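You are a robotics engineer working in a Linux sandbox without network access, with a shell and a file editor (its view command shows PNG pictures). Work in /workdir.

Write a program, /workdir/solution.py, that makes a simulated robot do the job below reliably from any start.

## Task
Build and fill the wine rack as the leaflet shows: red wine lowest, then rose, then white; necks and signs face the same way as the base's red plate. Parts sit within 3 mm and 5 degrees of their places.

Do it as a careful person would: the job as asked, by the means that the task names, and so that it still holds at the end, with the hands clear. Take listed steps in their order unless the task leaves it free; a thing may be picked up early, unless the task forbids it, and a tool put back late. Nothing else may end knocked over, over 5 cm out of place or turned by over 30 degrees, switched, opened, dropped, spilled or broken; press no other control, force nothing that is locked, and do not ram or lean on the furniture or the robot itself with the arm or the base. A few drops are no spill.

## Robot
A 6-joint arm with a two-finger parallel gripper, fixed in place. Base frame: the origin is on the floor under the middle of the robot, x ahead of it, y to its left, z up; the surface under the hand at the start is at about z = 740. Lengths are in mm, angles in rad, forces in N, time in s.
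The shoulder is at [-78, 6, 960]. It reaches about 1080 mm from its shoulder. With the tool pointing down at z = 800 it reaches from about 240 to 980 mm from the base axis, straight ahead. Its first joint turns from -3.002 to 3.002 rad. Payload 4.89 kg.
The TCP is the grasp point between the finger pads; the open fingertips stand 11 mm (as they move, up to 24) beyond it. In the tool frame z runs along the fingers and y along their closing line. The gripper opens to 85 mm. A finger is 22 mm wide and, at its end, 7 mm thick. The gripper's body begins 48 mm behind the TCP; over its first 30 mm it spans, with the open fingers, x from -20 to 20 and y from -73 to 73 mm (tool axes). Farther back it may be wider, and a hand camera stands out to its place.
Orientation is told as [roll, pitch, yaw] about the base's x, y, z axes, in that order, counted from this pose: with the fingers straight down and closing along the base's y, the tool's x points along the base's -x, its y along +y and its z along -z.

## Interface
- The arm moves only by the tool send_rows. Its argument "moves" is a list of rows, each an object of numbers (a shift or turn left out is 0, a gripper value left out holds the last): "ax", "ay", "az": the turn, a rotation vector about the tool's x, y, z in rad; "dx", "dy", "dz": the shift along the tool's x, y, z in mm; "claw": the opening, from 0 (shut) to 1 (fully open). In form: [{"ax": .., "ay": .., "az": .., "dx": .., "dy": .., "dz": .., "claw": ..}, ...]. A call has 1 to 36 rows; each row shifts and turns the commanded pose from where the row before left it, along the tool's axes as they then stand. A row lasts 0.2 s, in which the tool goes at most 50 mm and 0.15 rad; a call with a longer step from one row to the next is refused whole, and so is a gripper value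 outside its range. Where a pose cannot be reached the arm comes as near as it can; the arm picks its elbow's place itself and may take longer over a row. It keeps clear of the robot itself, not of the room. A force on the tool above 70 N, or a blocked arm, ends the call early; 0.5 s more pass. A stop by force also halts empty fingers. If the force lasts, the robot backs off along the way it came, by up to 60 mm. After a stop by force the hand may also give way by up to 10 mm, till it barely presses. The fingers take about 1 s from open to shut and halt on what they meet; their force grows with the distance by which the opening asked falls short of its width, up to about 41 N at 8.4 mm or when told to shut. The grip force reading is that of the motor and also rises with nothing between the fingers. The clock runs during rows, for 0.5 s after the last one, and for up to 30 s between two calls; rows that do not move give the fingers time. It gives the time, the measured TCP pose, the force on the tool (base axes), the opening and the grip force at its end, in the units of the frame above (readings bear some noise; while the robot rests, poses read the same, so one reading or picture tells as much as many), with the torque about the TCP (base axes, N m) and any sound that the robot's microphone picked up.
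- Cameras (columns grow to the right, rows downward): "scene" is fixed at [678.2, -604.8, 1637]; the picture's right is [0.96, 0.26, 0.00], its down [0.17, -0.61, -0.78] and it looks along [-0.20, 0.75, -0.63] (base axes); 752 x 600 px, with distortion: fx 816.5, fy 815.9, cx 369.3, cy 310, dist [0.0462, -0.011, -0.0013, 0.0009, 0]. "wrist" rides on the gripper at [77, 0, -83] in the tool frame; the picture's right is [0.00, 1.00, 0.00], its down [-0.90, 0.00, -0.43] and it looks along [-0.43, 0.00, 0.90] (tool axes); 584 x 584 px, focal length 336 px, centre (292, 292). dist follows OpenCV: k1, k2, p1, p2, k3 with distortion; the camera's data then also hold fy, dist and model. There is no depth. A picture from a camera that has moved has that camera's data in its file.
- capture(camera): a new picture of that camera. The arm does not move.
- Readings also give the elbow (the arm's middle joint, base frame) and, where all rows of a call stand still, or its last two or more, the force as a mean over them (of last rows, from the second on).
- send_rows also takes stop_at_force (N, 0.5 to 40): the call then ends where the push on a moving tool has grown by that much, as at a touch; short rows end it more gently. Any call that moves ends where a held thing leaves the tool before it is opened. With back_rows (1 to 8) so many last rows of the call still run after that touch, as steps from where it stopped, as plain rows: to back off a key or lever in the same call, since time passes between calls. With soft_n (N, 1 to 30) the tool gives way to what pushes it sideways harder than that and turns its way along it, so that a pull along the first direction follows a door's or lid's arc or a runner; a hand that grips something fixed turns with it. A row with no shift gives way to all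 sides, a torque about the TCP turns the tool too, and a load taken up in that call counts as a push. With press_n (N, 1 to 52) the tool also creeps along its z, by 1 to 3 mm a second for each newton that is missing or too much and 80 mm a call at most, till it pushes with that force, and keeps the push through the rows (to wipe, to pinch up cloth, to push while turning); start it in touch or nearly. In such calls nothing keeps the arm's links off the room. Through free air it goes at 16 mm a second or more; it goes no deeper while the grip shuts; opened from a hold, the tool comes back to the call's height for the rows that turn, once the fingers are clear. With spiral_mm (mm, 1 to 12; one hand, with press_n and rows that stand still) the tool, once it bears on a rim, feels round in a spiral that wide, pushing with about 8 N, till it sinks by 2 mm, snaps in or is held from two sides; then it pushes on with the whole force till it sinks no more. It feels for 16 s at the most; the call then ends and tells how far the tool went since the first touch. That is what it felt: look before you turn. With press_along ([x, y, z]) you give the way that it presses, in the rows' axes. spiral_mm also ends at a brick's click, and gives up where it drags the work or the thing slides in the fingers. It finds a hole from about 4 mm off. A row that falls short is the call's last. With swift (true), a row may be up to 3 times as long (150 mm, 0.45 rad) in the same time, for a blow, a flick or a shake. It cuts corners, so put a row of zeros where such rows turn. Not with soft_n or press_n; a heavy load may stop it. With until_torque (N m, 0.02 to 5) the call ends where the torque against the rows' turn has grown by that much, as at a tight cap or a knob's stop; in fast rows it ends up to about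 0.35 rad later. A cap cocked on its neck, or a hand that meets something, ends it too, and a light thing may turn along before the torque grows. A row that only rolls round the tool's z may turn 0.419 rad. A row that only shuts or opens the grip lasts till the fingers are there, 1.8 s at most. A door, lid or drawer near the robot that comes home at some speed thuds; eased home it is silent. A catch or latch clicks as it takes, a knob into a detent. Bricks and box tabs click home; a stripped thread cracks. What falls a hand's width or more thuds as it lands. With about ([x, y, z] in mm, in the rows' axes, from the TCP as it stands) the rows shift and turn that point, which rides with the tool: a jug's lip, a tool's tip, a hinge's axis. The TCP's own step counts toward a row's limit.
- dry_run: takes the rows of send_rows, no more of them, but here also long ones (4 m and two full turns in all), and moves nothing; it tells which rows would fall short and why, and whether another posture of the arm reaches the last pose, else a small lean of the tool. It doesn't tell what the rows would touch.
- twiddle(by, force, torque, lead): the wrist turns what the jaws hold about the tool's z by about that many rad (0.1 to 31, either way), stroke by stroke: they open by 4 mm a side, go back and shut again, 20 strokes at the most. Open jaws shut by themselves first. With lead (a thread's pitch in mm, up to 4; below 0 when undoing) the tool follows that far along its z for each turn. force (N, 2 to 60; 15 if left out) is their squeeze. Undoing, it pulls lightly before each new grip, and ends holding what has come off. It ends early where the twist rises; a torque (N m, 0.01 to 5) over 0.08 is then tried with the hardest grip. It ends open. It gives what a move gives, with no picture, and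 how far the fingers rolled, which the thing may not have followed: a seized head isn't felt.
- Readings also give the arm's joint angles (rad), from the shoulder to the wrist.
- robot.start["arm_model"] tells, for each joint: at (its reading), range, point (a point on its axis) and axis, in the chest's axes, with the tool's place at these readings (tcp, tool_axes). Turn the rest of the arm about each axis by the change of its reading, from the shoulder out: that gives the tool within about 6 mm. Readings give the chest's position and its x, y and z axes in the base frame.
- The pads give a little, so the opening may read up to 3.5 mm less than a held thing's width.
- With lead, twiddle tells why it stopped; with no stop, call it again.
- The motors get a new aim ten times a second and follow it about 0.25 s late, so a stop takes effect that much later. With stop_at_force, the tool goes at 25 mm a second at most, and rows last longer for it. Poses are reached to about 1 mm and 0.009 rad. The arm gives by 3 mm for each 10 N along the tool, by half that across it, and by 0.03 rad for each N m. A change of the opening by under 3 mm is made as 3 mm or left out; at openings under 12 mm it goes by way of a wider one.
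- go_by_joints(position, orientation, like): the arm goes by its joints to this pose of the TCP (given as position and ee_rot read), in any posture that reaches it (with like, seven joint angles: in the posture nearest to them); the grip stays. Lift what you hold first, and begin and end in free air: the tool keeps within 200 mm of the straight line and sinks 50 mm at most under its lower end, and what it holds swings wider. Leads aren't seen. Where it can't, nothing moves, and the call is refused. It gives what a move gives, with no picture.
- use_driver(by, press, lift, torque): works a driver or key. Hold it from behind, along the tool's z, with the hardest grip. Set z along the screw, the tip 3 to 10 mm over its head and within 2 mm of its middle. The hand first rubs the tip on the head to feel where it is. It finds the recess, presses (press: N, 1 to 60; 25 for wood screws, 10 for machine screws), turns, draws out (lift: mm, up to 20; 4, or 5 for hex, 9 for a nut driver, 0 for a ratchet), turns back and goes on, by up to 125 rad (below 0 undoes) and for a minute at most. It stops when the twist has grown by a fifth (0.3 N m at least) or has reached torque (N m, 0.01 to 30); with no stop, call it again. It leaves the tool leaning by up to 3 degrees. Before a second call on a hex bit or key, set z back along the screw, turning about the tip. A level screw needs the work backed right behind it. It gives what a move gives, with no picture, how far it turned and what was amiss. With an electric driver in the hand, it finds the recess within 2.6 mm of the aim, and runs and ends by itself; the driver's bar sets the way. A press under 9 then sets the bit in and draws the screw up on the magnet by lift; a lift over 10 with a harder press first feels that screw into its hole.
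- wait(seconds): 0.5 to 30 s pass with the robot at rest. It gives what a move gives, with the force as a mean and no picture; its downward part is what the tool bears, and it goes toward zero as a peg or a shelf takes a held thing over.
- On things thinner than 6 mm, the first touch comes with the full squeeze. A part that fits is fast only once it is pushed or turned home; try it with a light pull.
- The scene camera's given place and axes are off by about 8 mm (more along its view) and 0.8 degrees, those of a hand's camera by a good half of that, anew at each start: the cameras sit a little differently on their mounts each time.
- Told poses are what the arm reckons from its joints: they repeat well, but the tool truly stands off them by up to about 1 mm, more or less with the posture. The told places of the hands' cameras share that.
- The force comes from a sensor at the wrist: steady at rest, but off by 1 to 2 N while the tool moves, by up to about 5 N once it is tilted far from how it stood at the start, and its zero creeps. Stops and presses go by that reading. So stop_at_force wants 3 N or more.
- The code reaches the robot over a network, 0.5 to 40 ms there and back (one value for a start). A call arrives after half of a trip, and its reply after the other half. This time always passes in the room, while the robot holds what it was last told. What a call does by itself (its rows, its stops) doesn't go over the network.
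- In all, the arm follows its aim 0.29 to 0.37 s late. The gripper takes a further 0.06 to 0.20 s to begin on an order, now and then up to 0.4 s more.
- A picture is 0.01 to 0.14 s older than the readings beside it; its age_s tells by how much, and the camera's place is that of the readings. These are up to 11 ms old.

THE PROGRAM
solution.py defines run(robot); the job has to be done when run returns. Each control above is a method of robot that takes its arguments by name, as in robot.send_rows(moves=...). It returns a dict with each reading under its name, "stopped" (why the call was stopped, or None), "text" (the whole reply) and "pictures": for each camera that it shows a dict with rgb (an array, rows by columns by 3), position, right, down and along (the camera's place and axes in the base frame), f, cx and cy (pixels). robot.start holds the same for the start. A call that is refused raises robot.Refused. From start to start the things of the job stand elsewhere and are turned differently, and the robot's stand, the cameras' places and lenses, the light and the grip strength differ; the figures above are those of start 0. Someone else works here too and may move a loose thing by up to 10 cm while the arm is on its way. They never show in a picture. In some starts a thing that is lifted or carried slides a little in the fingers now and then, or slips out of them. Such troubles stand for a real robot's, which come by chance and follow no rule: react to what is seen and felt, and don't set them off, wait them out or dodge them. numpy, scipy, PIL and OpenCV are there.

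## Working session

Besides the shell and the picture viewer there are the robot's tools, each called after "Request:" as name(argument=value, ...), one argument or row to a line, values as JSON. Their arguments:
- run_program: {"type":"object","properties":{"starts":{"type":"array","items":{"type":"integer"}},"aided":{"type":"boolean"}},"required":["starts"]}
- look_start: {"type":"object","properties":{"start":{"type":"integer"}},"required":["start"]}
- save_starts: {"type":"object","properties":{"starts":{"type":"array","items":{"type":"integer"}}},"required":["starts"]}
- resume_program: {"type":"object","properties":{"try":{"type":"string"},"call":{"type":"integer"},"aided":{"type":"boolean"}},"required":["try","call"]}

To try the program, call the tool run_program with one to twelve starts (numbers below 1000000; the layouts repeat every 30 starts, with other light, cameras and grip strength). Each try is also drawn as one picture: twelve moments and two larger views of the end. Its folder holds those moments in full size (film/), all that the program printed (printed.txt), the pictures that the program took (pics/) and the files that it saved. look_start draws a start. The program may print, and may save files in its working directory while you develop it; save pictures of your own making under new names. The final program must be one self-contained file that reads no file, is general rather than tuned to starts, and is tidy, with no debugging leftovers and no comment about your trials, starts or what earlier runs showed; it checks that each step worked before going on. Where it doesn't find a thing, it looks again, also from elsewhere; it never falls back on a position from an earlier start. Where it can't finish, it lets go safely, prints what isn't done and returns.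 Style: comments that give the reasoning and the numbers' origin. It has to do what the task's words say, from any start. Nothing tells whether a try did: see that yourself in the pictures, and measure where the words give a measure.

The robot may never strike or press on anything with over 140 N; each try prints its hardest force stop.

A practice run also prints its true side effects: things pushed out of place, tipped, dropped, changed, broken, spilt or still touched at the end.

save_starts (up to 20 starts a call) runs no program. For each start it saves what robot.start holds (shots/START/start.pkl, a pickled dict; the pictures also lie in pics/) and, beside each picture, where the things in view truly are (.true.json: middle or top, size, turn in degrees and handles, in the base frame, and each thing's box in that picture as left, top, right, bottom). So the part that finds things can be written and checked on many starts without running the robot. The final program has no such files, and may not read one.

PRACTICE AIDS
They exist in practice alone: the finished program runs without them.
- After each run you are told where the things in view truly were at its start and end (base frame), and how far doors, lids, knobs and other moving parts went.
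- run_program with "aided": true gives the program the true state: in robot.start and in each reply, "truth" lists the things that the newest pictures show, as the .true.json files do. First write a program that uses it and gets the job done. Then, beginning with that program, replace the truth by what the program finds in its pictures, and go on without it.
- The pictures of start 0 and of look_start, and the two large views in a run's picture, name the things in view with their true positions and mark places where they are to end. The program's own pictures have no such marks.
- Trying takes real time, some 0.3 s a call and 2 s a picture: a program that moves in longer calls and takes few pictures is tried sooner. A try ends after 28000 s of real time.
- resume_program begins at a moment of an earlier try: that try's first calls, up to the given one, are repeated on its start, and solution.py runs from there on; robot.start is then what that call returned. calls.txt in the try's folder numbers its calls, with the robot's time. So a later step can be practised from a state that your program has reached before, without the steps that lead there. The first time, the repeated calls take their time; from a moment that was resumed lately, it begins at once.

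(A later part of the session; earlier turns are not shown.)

View /workdir/runs/027_start215/film.png

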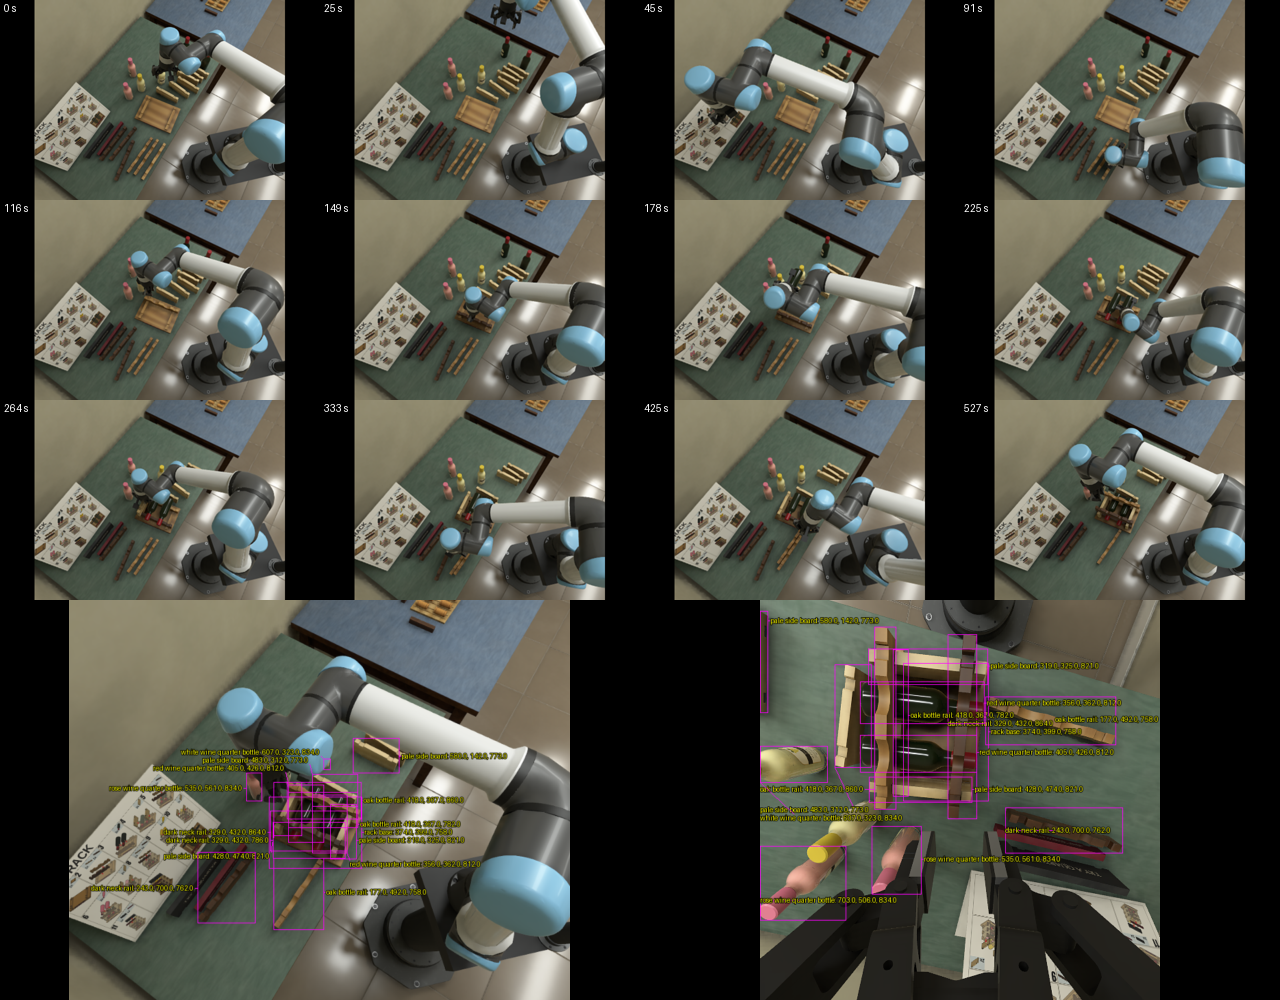

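```bash
cd /workdir; cat src/30_view.py src/50_find.py
```

```text
# ---------------------------------------------------------------- the hand and its camera

# The camera's pose in the tool frame, as the pictures' data give it.
MOUNT = frame((77.95, -0.7, -82.77), np.array([(0, 1, 0), (-0.9027, 0, -0.4303), (-0.4303, 0, 0.9027)]).T)
MOUNT[:3, :3] = turn(turn_of(MOUNT[:3, :3]))
MOUNT_SPREAD = np.array([4.0] * 3 + [0.007] * 3)  # the task: a good half of 8 mm and 0.8 degrees
MAX_OPENING = 85.0


def fingertip(opening):
    """How far the tips stand beyond the TCP: they swing on links 57.5 mm long."""
    return np.sqrt(57.5 ** 2 - (opening / 2 - 5.5) ** 2) - 33.0


def hand_boxes(opening):
    """The gripper as boxes (low and high corner in the tool frame), from side views of it."""
    tip, w = fingertip(opening), opening / 2
    finger = [((-11, w, tip - 20), (11, w + 8, tip)),  # the pad
              ((-11, w, tip - 38), (11, w + 12, tip - 20)),
              ((-14, w + 1, tip - 50), (14, w + 22, tip - 38)),  # the knuckle
              ((-14, w + 14, tip - 62), (14, w + 33, tip - 43))]
    for share in np.linspace(0, 1, 5):  # the inner and the outer link, each as a chain of boxes
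        y, z = (1 - share) * (w + 8) + share * 14, (1 - share) * (tip - 46) - share * 66
        finger.append(((-20, y - 7, z - 7), (20, y + 7, z + 6)))
        y, z = (1 - share) * (w + 25) + share * (w / 2 + 44), (1 - share) * (tip - 55) - share * 88
        finger.append(((-14, y - 9, z - 7), (14, y + 8, z + 7)))
    other = [((a[0], -b[1], a[2]), (b[0], -a[1], b[2])) for a, b in finger]
    body = [((-20, -24, -60), (20, 24, -48)), ((-20, -42, -100), (20, 42, -60)),  # the palm
            ((-58, -17, -130), (-28, 17, -80))]  # a box opposite the camera
    return np.array(finger + other + body, float)


class View:
    """A picture of the hand camera, with what is needed to measure in it."""

    def __init__(self, picture, opening, lens):
        self.lens = lens
        self.rgb = np.ascontiguousarray(picture["rgb"], np.uint8)
        self.smooth = cv2.GaussianBlur(self.rgb.astype(np.float32), (0, 0), 0.8)
        self.f, self.centre = picture["f"], np.array([picture["cx"], picture["cy"]]) - 0.5
        axes = np.array([picture["right"], picture["down"], picture["along"]]).T
        self.told = frame(picture["position"], turn(turn_of(axes)))
        self.tool = self.told @ inverse(MOUNT)
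        self.sway = np.eye(4)  # this one posture's share of the arm's error
        self.opening = opening
        self.mask_hand()

    @property
    def pose(self):
        return self.told @ self.lens.offset @ self.sway

    @property
    def eye(self):
        return self.pose[:3, 3]

    def mask_hand(self):
        """Marks the pixels that the gripper leaves free."""
        self.free = np.pad(np.ones(np.subtract(self.smooth.shape[:2], 4), np.uint8), 2)
        pad = self.lens.doubt
        for low, high in hand_boxes(self.opening):
            self.mask(apply(self.tool, list(itertools.product(*zip(low - pad, high + pad)))))

    def over_palm(self):
        """The picture with all of it free down to the palm: a held bottle lies before the fingers."""
        view = copy.copy(self)
        view.free = np.pad(np.ones(np.subtract(self.free.shape, 4), np.uint8), 2)
        view.free[int(self.pixels(apply(self.tool, (20, 0, -52)))[1]):] = 0
        return view

    def mask(self, points):
        """Takes the convex body with these corners out of the free pixels."""
        local = apply(inverse(self.pose), points)
        pixels = local[:, :2] / np.maximum(local[:, 2:], 5) * self.f + self.centre
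        cv2.fillConvexPoly(self.free, cv2.convexHull(pixels.round().astype(np.int32)), 0)

    def pixels(self, points):
        local = apply(inverse(self.pose), points)
        ahead = local[..., 2:] > 10
        return np.where(ahead, local[..., :2] / np.maximum(local[..., 2:], 10) * self.f + self.centre, -1e4)

    def rays(self, pixels):
        flat = (np.asarray(pixels, float) - self.centre) / self.f
        return np.concatenate([flat, np.ones(flat.shape[:-1] + (1,))], -1) @ self.pose[:3, :3].T

    def on_plane(self, pixels, z):
        rays = self.rays(pixels)
        return self.eye + rays * ((z - self.eye[2]) / np.minimum(rays[..., 2], -1e-3))[..., None]

    def sample(self, image, pixels):
        """The image's values at these pixels; 0 outside of it."""
        if not pixels.size:
            return np.zeros(pixels.shape[:-1] + image.shape[2:], image.dtype)
        grid = pixels.reshape(len(pixels), -1, 2).astype(np.float32)
        return cv2.remap(image, grid, None, cv2.INTER_LINEAR).reshape(pixels.shape[:-1] + image.shape[2:])

    def sees(self, points, blockers=(), grown=1.5):
        """Which points lie in the picture, behind neither the hand nor these things."""
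        seen = self.sample(self.free, self.pixels(points)) > 0
        for thing in blockers:
            if seen.any():
                seen[seen] = ~thing.hides(self.eye, points[seen], grown)
        return seen


class Lens:
    """What is known about how the camera truly sits on its mount."""

    def __init__(self):
        self.offset = np.eye(4)
        self.doubt = 9.0  # mm by which the hand may show beside its expected place


def twist_frame(twist):
    return frame(twist[:3], turn(twist[3:]))


def calibrate_by_features(lens, views):
    """First estimate of the mount: rays to the same feature must meet.

    The pictures are taken with the hand turned to different sides, which sets
    the mount's error apart from the features' unknown places.
    """
    sift = cv2.SIFT_create(contrastThreshold=0.015)
    found = [sift.detectAndCompute(cv2.cvtColor(v.rgb, cv2.COLOR_RGB2GRAY), v.free)
             for v in views]
    pairs = []
    for i, j in itertools.combinations(range(len(views)), 2):
        if norm(views[i].eye - views[j].eye) > 400 or min(len(found[i][0]), len(found[j][0])) < 2:
            continue
        for best, second in cv2.BFMatcher().knnMatch(found[i][1], found[j][1], k=2):
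            if best.distance < 0.75 * second.distance:
                pairs.append((i, j, *found[i][0][best.queryIdx].pt, *found[j][0][best.trainIdx].pt))
    if len(pairs) < 30:
        return
    pairs = np.array(pairs)
    told = np.array([v.told for v in views])
    sights = [(told[pairs[:, k].astype(int)],
               unit(np.c_[(pairs[:, 2 + 2 * k:4 + 2 * k] - views[0].centre) / views[0].f, np.ones(len(pairs))]))
              for k in (0, 1)]

    def misses(twist):
        """By how many pixels each pair of rays misses, and how far away they pass."""
        (a, u), (b, v) = [((p @ twist_frame(twist))[:, :3, 3],
                           np.einsum("nij,nj->ni", (p @ twist_frame(twist))[:, :3, :3], ray)) for p, ray in sights]
        across = np.cross(u, v)
        depth = np.sum(np.cross(b - a, v) * across, 1) / np.maximum(norm(across) ** 2, 1e-9)
        return np.sum((b - a) * unit(across), 1) / np.maximum(depth, 100) * views[0].f, depth

    twist = np.zeros(6)
    for scale in (4.0, 1.5, 0.7):
        miss, depth = misses(twist)
        good = (np.abs(miss) < 5 * scale) & (depth > 200) & (depth < 1600)

        def costs(t):  # a false match counts little more than a poor one; the task's spread holds the rest
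            return np.r_[np.arctan(misses(t)[0][good] / scale), 2 * t / MOUNT_SPREAD]

        twist = least_squares(costs, twist, x_scale=MOUNT_SPREAD).x
    lens.offset = twist_frame(twist)


# ---------------------------------------------------------------- finding the parts

# A tone is (log G/R, log G/B, log G) less the table's, which cancels the camera's
# cast and the light's strength. Each top face's tone, and its spread, as pictured:
TONES = {
    "base": ((-0.37, 0.29, 0.25), (0.08, 0.14, 0.35)),
    "oak rail": ((-0.38, 0.30, 0.15), (0.08, 0.14, 0.35)),
    "dark rail": ((-0.41, 0.12, -0.53), (0.11, 0.16, 0.42)),
    "side board": ((-0.22, 0.12, 0.68), (0.08, 0.10, 0.28)),
    "red sign": ((-0.82, -0.20, -0.62), (0.25, 0.10, 0.45)),
    "black sign": ((-0.13, -0.11, -0.62), (0.06, 0.08, 0.45)),
    "red wine": ((-1.25, -0.19, -0.70), (0.30, 0.10, 0.45)),
    "rose wine": ((-0.64, -0.27, 0.30), (0.14, 0.08, 0.30)),
    "white wine": ((-0.23, 0.80, 0.70), (0.08, 0.28, 0.30)),
    "leaflet": ((-0.16, -0.07, 0.50), (0.06, 0.07, 0.35)),
}
# A cap's glossy top can look paler than it is, so the wine is told by the bottle's shoulder.
SHOULDERS = {"red wine": (-0.02, 0.16, -0.73), "rose wine": (-0.39, 0.02, 0.13), "white wine": (-0.16, 0.17, 0.33)}
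STOCK = {"base": 1, "oak rail": 3, "dark rail": 3, "side board": 6, "red sign": 1, "black sign": 1,
         "red wine": 2, "rose wine": 2, "white wine": 2, "leaflet": 1}


def raw_tones(view):
    log = np.log(view.smooth + 3)  # the 3 keeps the grain of black pixels in bounds
    return np.dstack([log[..., 1] - log[..., 0], log[..., 1] - log[..., 2], log[..., 1]])


def wide_patches(view, mask):
    return cv2.morphologyEx(mask * view.free, cv2.MORPH_OPEN, np.ones((13, 13))) > 0


class Table:
    """The table top, as far as it has been seen: height, tone and outline."""

    def __init__(self, z, point):
        self.z, self.tone, self.samples = z, None, []
        self.leeway = 0.0  # how far the hand may go beyond the fence
        self.outline(point[:2] + np.eye(3, 2))

    def learn(self, view):
        """A warm or cool cast leaves the sum of the two colour ratios alone, about 0.3 for the green top.

        Wood and walls have a like sum, but are redder by 0.2 or more.
        """
        tones = cv2.blur(raw_tones(view), (5, 5))
        green = wide_patches(view, (tones[..., :2].sum(2) > 0.18) & (tones[..., 0] > -0.15) & (tones[..., 2] > 3.7))
        if green.any():
            usual = np.percentile(tones[green, 0], 80) if self.tone is None else self.tone[0]
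            green = wide_patches(view, green & (tones[..., 0] > usual - 0.1))
        green = green[::6, ::6]
        if not green.any():
            return
        self.samples.append(tones[::6, ::6][green])
        self.tone = np.median(np.vstack(self.samples), 0)
        points = view.on_plane(np.argwhere(green)[:, ::-1] * 6, self.z)[:, :2]
        points = points[norm(points - view.eye[:2]) < 900]  # farther rays graze too flatly
        self.outline(np.vstack([points, self.hull]))

    def outline(self, points):
        """Sets the outline, and a fence of half-planes round it and the robot's place: walls may stand beyond."""
        self.hull = cv2.convexHull(points.astype(np.float32))[:, 0]
        angles = np.linspace(0, 2 * np.pi, 12, endpoint=False)
        ring = HUB[:2] + 480 * np.c_[np.cos(angles), np.sin(angles)]
        corners = cv2.approxPolyDP(cv2.convexHull(np.vstack([ring, self.hull]).astype(np.float32)), 8, True)[:, 0]
        inward = unit(np.roll(corners, -1, 0) - corners)[:, ::-1] * [-1, 1]
        inward *= np.sign(np.sum(inward * (HUB[:2] - corners), 1))[:, None]
        self.fence = inward, np.sum(inward * corners, 1)

    def inside(self, point):
        """How far a point lies within the outline."""
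        return cv2.pointPolygonTest(self.hull, (float(point[0]), float(point[1])), True)

    def likeness(self, view, kind):
        """For each pixel, from 0 to 1, how well it matches a kind's tone (or the table's)."""
        raw = raw_tones(view)
        tones = raw - self.tone.astype(np.float32)
        grain = 1.2 * np.exp(-raw[..., 2])
        if kind == "table":  # shadows and the glow of wood nearby change its tone a little
            off = np.minimum(tones[..., 0], 0) ** 2 + 0.3 * (np.maximum(tones[..., 0], 0) ** 2 + tones[..., 1] ** 2)
            return np.exp(-0.5 * off / (0.035 + grain) ** 2) * (tones[..., 2] > -1.3) * (tones[..., 2] < 0.6)
        wanted = np.array([TONES[k] for k in (WINES if kind == "cap" else [kind])], np.float32)
        match = np.max([np.exp(-0.5 * np.sum(((tones - tone) / spread) ** 2, -1)) for tone, spread in wanted], 0)
        match = np.minimum(1.6 * match, 1)
        if kind == "leaflet":  # its drawings count as paper
            match = cv2.morphologyEx(match, cv2.MORPH_CLOSE, np.ones((21, 21)))
        return match


class Plan:
    """A grid over a part of the table, on which the views are laid over each other."""

    def __init__(self, table, views, low, high, cell=2.0):
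        self.table, self.views, self.low, self.cell = table, views, np.asarray(low), cell
        self.places = np.dstack(np.meshgrid(np.arange(low[0], high[0], cell), np.arange(low[1], high[1], cell)))
        self.bare = [table.likeness(v, "table") * v.free for v in views]

    def layer(self, kind, height):
        """Where a level face of this kind's tone may lie at this height, from 0 to 1.

        Only a face at that very height shows in the same cell from every side;
        and nothing is in a cell through which some view sees the table.
        """
        total, count, bare = np.zeros((3,) + self.places.shape[:2], np.float32)
        points = np.dstack([self.places, np.full(self.places.shape[:2], self.table.z + height)])
        for view, table in zip(self.views, self.bare):
            pixels = view.pixels(points)
            steep = ((view.eye[2] - points[..., 2]) / norm(view.eye - points)) ** 6  # least is hidden from above
            weight = view.sample(view.free, pixels) * steep
            total += weight * view.sample(self.table.likeness(view, kind), pixels)
            count += weight
            bare = np.maximum(bare, view.sample(table, pixels))
        return total / (count + 1e-3) * (1 - 0.7 * bare)

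    def spots(self, layer, inner, outer, yaws, apart):
        """Places (score, x, y, yaw) where the layer is high at `inner` and low at `outer`.

        The probes come in groups, one for each side of the shape; each side must show.
        """
        pad = int(np.abs(outer).max() * 1.5 / self.cell) + 2
        padded, width = np.pad(layer, pad).ravel(), layer.shape[1] + 2 * pad
        centres = np.argwhere(cv2.blur(layer, (3, 3)) > 0.2)
        index = (centres + pad) @ [width, 1]
        best, best_yaw = np.zeros((2, len(centres)))
        for yaw in yaws:
            cells = np.round(np.array([inner, outer]) @ turn(EZ * yaw)[:2, :2].T / self.cell).astype(int)
            high, low = [[sum(padded[index + step] for step in side) / len(side) for side in ring]
                         for ring in cells @ [1, width]]
            sides = np.subtract(high, low)
            score = (sides.mean(0) + sides.min(0)) / 2
            best_yaw[score > best] = yaw
            best = np.maximum(best, score)
        places, found = self.places[tuple(centres.T)], []
        while len(best) and best.max() > 0.08 and len(found) < 12:
            k = best.argmax()
            found.append((best[k], *places[k], best_yaw[k]))
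            off = (places - places[k]) @ turn(EZ * best_yaw[k])[:2, :2]
            best[(np.abs(off) < apart).all(1)] = 0
        return found


def box_probes(a, b, inset=4.0, count=9):
    """Probes just inside and just outside the four sides of a rectangle of half sizes a and b."""
    share = np.linspace(-1, 1, count)
    rings = []
    for step in (-inset, inset + 1):
        long = np.c_[share * (a - inset), np.full(count, b + step)]
        short = np.c_[np.full(count, a + step), share * (b - inset)]
        rings.append([long, -long, short, -short])
    return np.array(rings)


def ring_probes(inner, outer):
    angles = np.linspace(0, 2 * np.pi, 16, endpoint=False).reshape(4, 4)
    return np.multiply.outer([inner, outer], np.dstack([np.cos(angles), np.sin(angles)]))


def bar_guesses(plan, kind):
    """Scored guesses at bars that stand upright, or at the base."""
    length, thick, tall = Thing(kind, np.eye(4)).high
    height = {"base": PLATE, "oak rail": 31.0, "dark rail": 40.0}.get(kind, tall)  # the tops' mean heights
    size = np.array([length, thick])
    spots = plan.spots(plan.layer(kind, height), *box_probes(*size), np.radians(np.arange(0, 180, 2)), size * 0.8 + 6)
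    return [(score, Thing(kind, level_frame(x, y, plan.table.z, yaw))) for score, x, y, yaw in spots]


def leaflet_guesses(plan):
    """Only its lower edge lies on the table, and the rest hides what is behind: so that edge is sought."""
    edge = np.c_[np.linspace(-200, 200, 15), np.zeros(15)].reshape(3, 5, 2)
    ends = np.c_[np.full(5, 212), np.linspace(-15, 5, 5)]
    inner = [*edge + [0, -14], ends - [12, 0], (ends - [12, 0]) * [-1, 1]]
    outer = [*edge + [0, -36], ends + [22, 0], (ends + [22, 0]) * [-1, 1]]
    spots = plan.spots(plan.layer("leaflet", 6.0), inner, outer, np.radians(np.arange(0, 360, 3)), 100)
    found = [(score, Thing("leaflet", level_frame(x, y, plan.table.z, yaw) @ frame((0, -25, 0))))
             for score, x, y, yaw in spots[:5]]
    refine([[thing] for _, thing in found], plan.views, [], ON_TABLE, widths=(9, 6, 4))  # the probes leave 15 mm open
    return found


def wine_in(pose, table, views, others, kinds=WINES):
    """Which of the kinds of wine a bottle at this pose holds."""
    z, angle = np.meshgrid(np.arange(104.0, 129, 6), np.linspace(0, 2 * np.pi, 12, endpoint=False))
    radius = np.interp(z, *BOTTLE_SIDE.T) - 3
    points = apply(pose, np.dstack([radius * np.cos(angle), radius * np.sin(angle), z]).reshape(-1, 3))
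    tones = np.vstack([v.sample(raw_tones(v), v.pixels(points[v.sees(points, others)])) for v in views])
    tone = np.median(tones, 0) - table.tone if len(tones) else 0
    return min(kinds, key=lambda kind: norm((tone - np.array(SHOULDERS[kind])) * [1, 1, 0.4]))


def bottle_guesses(plan, others):
    """Scored guesses at standing bottles, found by their caps."""
    spots = plan.spots(plan.layer("cap", BOTTLE_LENGTH - 6), *ring_probes(CAP_R - 5, CAP_R + 8), [0.0], 40)
    poses = [(score, level_frame(x, y, plan.table.z, 0)) for score, x, y, _ in spots]
    return [(score, Thing(wine_in(pose, plan.table, plan.views, others), pose)) for score, pose in poses]


def overlap(a, b):
    core = apply(a.pose, a.low + (a.high - a.low) * np.array(
        list(itertools.product(np.linspace(0.05, 0.95, 19), (0.2, 0.5, 0.8), (0.1, 0.4)))))
    return (b.distance(core) < -1).mean() > 0.08


def needed_support(thing):
    """Midway between the shares of edges that show at a right and at a wrong pose; glass and the base show fewer."""
    return 0.46 if thing.is_bottle or thing.kind == "base" else 0.57


def find(table, views, wanted, known, low, high, lens=None):
    """Finds upright things of the wanted kinds (a count for each) between two corners of the table."""
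    fine, coarse = Plan(table, views, low, high), Plan(table, views, low, high, 4.0)
    tries = bottle_guesses(fine, known) if set(wanted) & set(WINES) else []
    for kind in [kind for kind in wanted if kind not in WINES]:
        if kind == "leaflet":
            tries += leaflet_guesses(coarse)
        else:
            tries += bar_guesses(coarse if kind == "base" else fine, kind)
    tries = [thing for score, thing in sorted(tries, key=lambda guess: -guess[0])
             if score > 0.2 and thing.kind in wanted and table.inside(thing.middle) > 0]
    found = []
    for _ in range(5):  # where the best guess fails the check, the next best gets its turn
        new = []
        for thing in tries:
            if (sum(t.kind == thing.kind for t in found + new) < wanted[thing.kind]
                    and not any(overlap(thing, t) or overlap(t, thing) for t in known + found + new)):
                new.append(thing)
        if not new:
            break
        tries = [t for t in tries if t not in new]
        refine([[t] for t in found + new], views, known + found + new, ON_TABLE, lens=lens, widths=(3, 2, 1.2, 1))
        found += [t for t in new if support(t, views, known + found + new)[0] > needed_support(t)]
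    return found


def face_marks(table, thing, views, others):
    """How strongly the -y and the +y face show the red plate or the lettering (1 is the threshold).

    None stands for a face that no view shows well enough.
    """
    is_base = thing.kind == "base"
    x, z = np.meshgrid(np.arange(-54.0, 55, 1.5), (6.0, 9.0, 12.0) if is_base else np.arange(9, thing.high[2] - 4, 2))
    marks = []
    for side in (-1, 1):
        points = apply(thing.pose, np.dstack([x, np.full(x.shape, side * thing.high[1]), z]))
        normal, values = side * thing.pose[:3, 1], []
        for view in views:
            toward = view.eye - points.mean((0, 1))
            if normal @ unit(toward) * view.f / norm(toward) < 0.25:  # pixels for each mm up the face
                continue
            rows = view.sees(points.reshape(-1, 3), [t for t in others if t is not thing], 2).reshape(x.shape).all(1)
            if rows.mean() < 0.65:
                continue
            tones = view.sample(raw_tones(view), view.pixels(points[rows])) - table.tone
            if is_base:  # wood and table have about 0 in this measure, the plate about 0.9
                values.append(-np.median(tones[..., :2].sum(-1)) / 0.4)
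            else:  # letters ripple the brightness along their line
                values.append((tones[..., 2] - cv2.blur(tones[..., 2], (9, 1))).std(1).max() / 0.075)
        marks.append(float(np.median(values)) if values else None)
    return marks
```

```bash
cd /workdir && cat src/55_hunt.py; awk 'length>120 && !/#DEV/ {print FILENAME":"FNR": "length}' src/*.py
```

```text
# ---------------------------------------------------------------- finding what has fallen

FREE = np.array([10, 10, 10, 0.1, 0.1, 0.1])  # the spread for a thing that may lean on others
SURE = 0.15  # so much more support is asked of a pose that was picked from very many
# The hunt's stages: poses kept, rounds, the size of a random step in mm, and the pictures' blur in pixels.
STAGES = [(160, 5, 14.0, 5.0), (60, 7, 8.0, 3.0), (24, 9, 4.0, 1.5), (10, 10, 2.0, 0.7)]


@functools.lru_cache(maxsize=None)
def wire_model(kind):
    """A part about its middle: points on its edges, each with a direction and the normals of
    its two faces; which of those edges are creases; and points inside of it."""
    thing = Thing(kind, np.eye(4))
    if thing.is_bottle:  # twelve facets round the axis
        profile = BOTTLE_SIDE[[0, 2, 3, 5, 6, 10, 11]]
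        out = [np.array([np.cos(a), np.sin(a), 0]) for a in np.radians(np.arange(0, 390, 15))]
        edges = [(r * out[k] + z * EZ, s * out[k] + w * EZ, out[k - 1], out[k + 1])
                 for k in range(1, 25, 2) for (z, r), (w, s) in zip(profile, profile[1:])]
        edges += [(r * out[k - 1] + z * EZ, r * out[k + 1] + z * EZ, out[k], face)
                  for k in range(1, 25, 2) for z, r, face in ((1, 24, -EZ), (187, CAP_R, EZ))]
        edges = np.array(edges)
    else:
        edges = PRISMS[kind][0].edges
    length = np.cumsum(norm(edges[:, 1] - edges[:, 0]))
    marks = np.arange(0, length[-1], 11.0)
    index = np.searchsorted(length, marks)
    a, b, first, second = edges[index].transpose(1, 0, 2)
    middle = (thing.low + thing.high) / 2
    points = b - unit(b - a) * (length[index] - marks)[:, None] - middle
    inner = box_points(thing.low + 4, thing.high - 4, 22)
    inner = inner[thing.distance(inner) < -1] if not thing.is_bottle else np.array(
        [(x * r, y * r, z) for z, r in ((8, 21), (40, 21), (70, 21), (100, 21), (155, 9), (180, 9))
         for x, y in ((1, 0), (0, 1), (-1, 0), (0, -1))])
    parts = (points, unit(b - a), first, second, inner - middle)
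    return [part.astype(np.float32) for part in parts] + [np.sum(first * second, 1) < 0.8]


class Clues:
    """What a view shows that the known things do not account for."""

    def __init__(self, view, table, known, kind):
        self.view = view
        across, down = [cv2.Sobel(view.smooth, -1, *way, ksize=1) / 2 for way in ((1, 0), (0, 1))]
        xx, yy, xy = np.sum(across * across, 2), np.sum(down * down, 2), np.sum(across * down, 2)
        # Edges as vectors of twice their angle, which can be blurred; their contrast levels off as in Trace.
        edges = np.dstack([xx - yy, 2 * xy]) / (xx + yy + (2.5 + 0.05 * norm(view.smooth)) ** 2)[..., None]
        covered, told, top = np.zeros((3,) + view.free.shape, np.uint8)
        for thing in known:
            pixels = view.pixels(thing.outline(view.eye, 8 / view.f)[0])
            pixels = pixels[pixels[:, 0] > -1e4].round().astype(np.int32)
            if len(pixels):
                cv2.fillConvexPoly(told if thing.kind == "leaflet" else covered, cv2.convexHull(pixels), 1)
            for x, y in Trace(view, thing, known, 1).pixels:
                cv2.circle(told, (round(x), round(y)), 2, 1, -1)
        covered = cv2.dilate(covered | told, np.ones((3, 3)))
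        ground = view.on_plane(np.dstack(np.indices(top.shape)[::-1])[::4, ::4], table.z)[..., :2]
        on_table = np.array([table.inside(p) > 0 for p in ground[::2, ::2].reshape(-1, 2)], np.uint8)
        on_table = cv2.resize(on_table.reshape(ground[::2, ::2].shape[:2]), top.shape[::-1])
        bare = table.likeness(view, "table")
        like = table.likeness(view, "cap" if kind in WINES else kind)
        solid = np.where(covered, 0.2 * like, 0.5 * like + 0.5 * (1 - bare) * on_table) - 1.5 * bare
        self.seeds = np.argwhere((cv2.blur(solid * view.free, (5, 5)) + 0.3 * norm(edges) * (1 - told) * like) > 0.4)[:, ::-1]
        self.maps = np.dstack([edges * (1 - told)[..., None], 1 - covered, solid]).astype(np.float32) * view.free[..., None]

    def blur(self, width):
        self.blurred = cv2.GaussianBlur(self.maps, (0, 0), width)
        self.blurred[..., :2] *= np.hypot(1, width / 1.5)  # an edge keeps its height as it widens

    def score(self, axes, middles, model):
        """How well each of many poses accounts for the clues."""
        points, along, first, second, inner, crease = model
        view = self.view
        pose = view.pose.astype(np.float32)
        eye = np.einsum("nji,nj->ni", axes, pose[:3, 3] - middles)
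        facing = [eye @ normal.T > np.sum(normal * points, 1) for normal in (first, second)]
        shown = (facing[0] ^ facing[1]) | (facing[0] & crease)
        into, origin = pose[:3, :3].T @ axes, ((middles - pose[:3, 3]) @ pose[:3, :3])[..., None]
        local, way = into @ np.vstack([points, inner]).T + origin, into @ along.T
        flat = local[:, :2] / np.maximum(local[:, 2:], 50)
        values = view.sample(self.blurred, flat.transpose(0, 2, 1) * view.f + view.centre.astype(np.float32))
        x, y = (way[:, :2] - flat[..., :len(points)] * way[:, 2:]).transpose(1, 0, 2)
        edge = values[:, :len(points)]
        match = ((y * y - x * x) * edge[..., 0] - 2 * x * y * edge[..., 1]) / (x * x + y * y + 0.1)
        # An edge that is missing counts against a pose only where nothing known could hide it.
        return np.sum(shown * (match * (0.6 + 0.4 * edge[..., 2]) - 0.2 * edge[..., 2]), 1) / 60 + values[:, len(points):, 3].mean(1)


def settled(axes, middles, kind, table):
    """Keeps poses out of the table; returns their middles and how high they float."""
    lowest = (axes[:, 2] @ wire_model(kind)[0].T).min(1) + middles[:, 2] - table.z
    return middles - np.minimum(lowest, 0)[:, None] * EZ.astype(np.float32), np.maximum(lowest, 0)


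def above(rack, points):
    """Which points lie over the rack's base."""
    if not rack:
        return np.zeros(len(points), bool)
    return np.all(np.abs(apply(inverse(rack[0].pose), points)[:, :2]) < rack[0].high[:2] + 25, 1)


def first_poses(clues, kind, table, rack, random, count=5000):
    """Random poses over the unexplained patches, on the table or on the rack; most lie flat, or lean on a long edge."""
    def spots_at(heights):
        return np.vstack([c.view.on_plane(c.seeds, heights(len(c.seeds))) for c in clues])

    spots = random.choice(spots_at(lambda n: table.z + 20), count)
    if rack:
        top = max(thing.corners()[:, 2].max() for thing in rack)
        high = np.vstack([spots_at(lambda n: top + random.uniform(-45, 45, n)) for _ in range(4)])
        high = high[above(rack, high)]
        spots = np.vstack([spots, random.choice(high, count // 2)]) if len(high) else spots
    total = len(spots)
    quarter = random.choice([0, 1, 1, 1, -1, -1, -1, 2], total) * np.pi / 2
    roll = np.where(random.random(total) < 0.55, quarter, random.uniform(-np.pi, np.pi, total))
    pitch = random.normal(0, 0.2, total) * (random.random(total) < 0.3)
    axes = Rotation.from_euler("xyz", np.c_[roll, pitch, random.uniform(-np.pi, np.pi, total)]).as_matrix()
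    middles = spots + axes[:, :, 0] * random.uniform(-80, 80, (total, 1))
    middles[:count, 2] = table.z - 200
    axes = axes @ turn(EY * np.pi / 2) if kind in WINES else axes
    middles = settled(axes, middles, kind, table)[0]
    middles[:count, 2] += random.uniform(0, 45, count) * (random.random(count) < 0.15)
    return axes.astype(np.float32), middles.astype(np.float32)


def hunt(table, views, kind, known, rack, random):
    """The likeliest poses of a part that may lie or lean in any way, by random trials that are bred on."""
    clues = [Clues(view, table, known, kind) for view in views]
    if sum(len(c.seeds) for c in clues) < 100:
        return []
    model, size = wire_model(kind), Thing(kind, np.eye(4))
    half = (size.high - size.low) / 2
    # A step turns the part so that its farthest edge moves about as far as a shift would take it.
    scale = np.r_[np.sqrt(half / 40), 1 / np.sqrt(half @ half - half ** 2)]
    if size.is_bottle:
        scale[5] = 0

    def rate(axes, middles):
        middles, height = settled(axes, middles, kind, table)
        height[above(rack, middles)] = 0
        return middles, sum(c.score(axes, middles, model) for c in clues) - 0.004 * len(clues) * np.sqrt(10 * height)

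    axes, middles = first_poses(clues, kind, table, rack, random)
    for keep, rounds, step, blur in STAGES:
        for c in clues:
            c.blur(blur)
        middles, scores = rate(axes, middles)
        picked = []
        for k in np.argsort(-scores):  # the best, but not twice the same
            if len(picked) < keep and not any(
                    (norm(middles[picked] - middles[k]) < step) & (np.einsum("nij,ij->n", axes[picked], axes[k]) > 2.9)):
                picked.append(k)
        axes, middles, scores = axes[picked], middles[picked], scores[picked]
        for _ in range(rounds):
            steps = random.normal(0, step, (len(picked), 14, 6)) * scale * (random.random((len(picked), 14, 6)) < 0.45)
            steps[:, 0, 3:], steps[:, 1, 3:] = np.pi * EX, np.pi * EY  # turned over, a part looks much the same
            steps[:, :2, :3] = 0
            new_axes = axes[:, None] @ Rotation.from_rotvec(steps[..., 3:].reshape(-1, 3)).as_matrix().reshape(-1, 14, 3, 3)
            new_middles = middles[:, None] + np.einsum("nij,nkj->nki", axes, steps[..., :3])
            new_axes = new_axes.reshape(-1, 3, 3).astype(np.float32)
            new_middles, new_scores = rate(new_axes, new_middles.reshape(-1, 3).astype(np.float32))
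            best = new_scores.reshape(-1, 14).argmax(1) + 14 * np.arange(len(picked))
            better = new_scores[best] > scores
            for old, new in ((axes, new_axes), (middles, new_middles), (scores, new_scores)):
                old[better] = new[best[better]]
    centre = frame(-(size.low + size.high) / 2)
    return [(scores[k], Thing(kind, frame(middles[k], turn(turn_of(axes[k]))) @ centre)) for k in np.argsort(-scores)]


def square(thing, table):
    """Sets a fitted pose squarely on the table if it is that, within the fit's error."""
    if thing.kind == "side board" and thing.pose[2, 2] < 0:  # it is the same either way up
        thing.pose = thing.pose @ upside_down(thing)
    up = thing.pose[2, :3]
    k = np.abs(up).argmax()
    rest = thing.resting(unit(up * [1, 1, 0]) if thing.is_bottle and k < 2 else np.eye(3)[k] * np.sign(up[k]))
    level = Thing(thing.kind, level_frame(*thing.middle[:2], table.z, yaw_of(thing.pose @ inverse(rest))) @ rest)
    thing.level = norm(level.corners() - thing.corners()).max() < (4.0 if thing.is_bottle else 2.5)
    if thing.level:
        thing.pose = level.pose


def upside_down(thing):
    return frame(thing.high[2] * EZ, turn(EX * np.pi))


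def find_fallen(table, views, wanted, known, rack, random):
    """The part of a wanted kind that shows best, however it lies; None if none does."""
    best, best_merit = None, 0.0
    for kind in {WINES[0] if kind in WINES else kind for kind in wanted if kind not in ("base", "leaflet")}:
        guesses = hunt(table, views, kind, known, rack, random)
        for score, thing in guesses[:6]:
            if score < max(0.8, 0.6 * guesses[0][0]):  # a part in one view scores about 1
                break
            if thing.is_bottle:  # its long contour would hold it at any place along itself
                refine([[thing]], views, known, FREE, widths=(3, 2))
                snap([thing], views, known, {2: 14}, thing.pose[:3, :3])
            refine([[thing]], views, known, FREE, widths=(3, 2, 1.2, 1))
            share = support(thing, views, known)[0]
            print("   hunt", kind, round(float(score), 1), round(share, 2), thing.middle.round())  #DEV
            if share > needed_support(thing) + SURE and not any(overlap(thing, t) or overlap(t, thing) for t in known):
                if share + score / 50 > best_merit:
                    best, best_merit = thing, share + score / 50
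    if best and best.is_bottle:  # a colour that is not missing would be a misreading
        best.kind = wine_in(best.pose, table, views, known, [kind for kind in wanted if kind in WINES])
    if best:
        square(best, table)
    return best


src/55_hunt.py:62: 126
src/55_hunt.py:63: 124
src/55_hunt.py:85: 133
src/55_hunt.py:150: 121
src/55_hunt.py:157: 124
src/85_plan.py:421: 124
```

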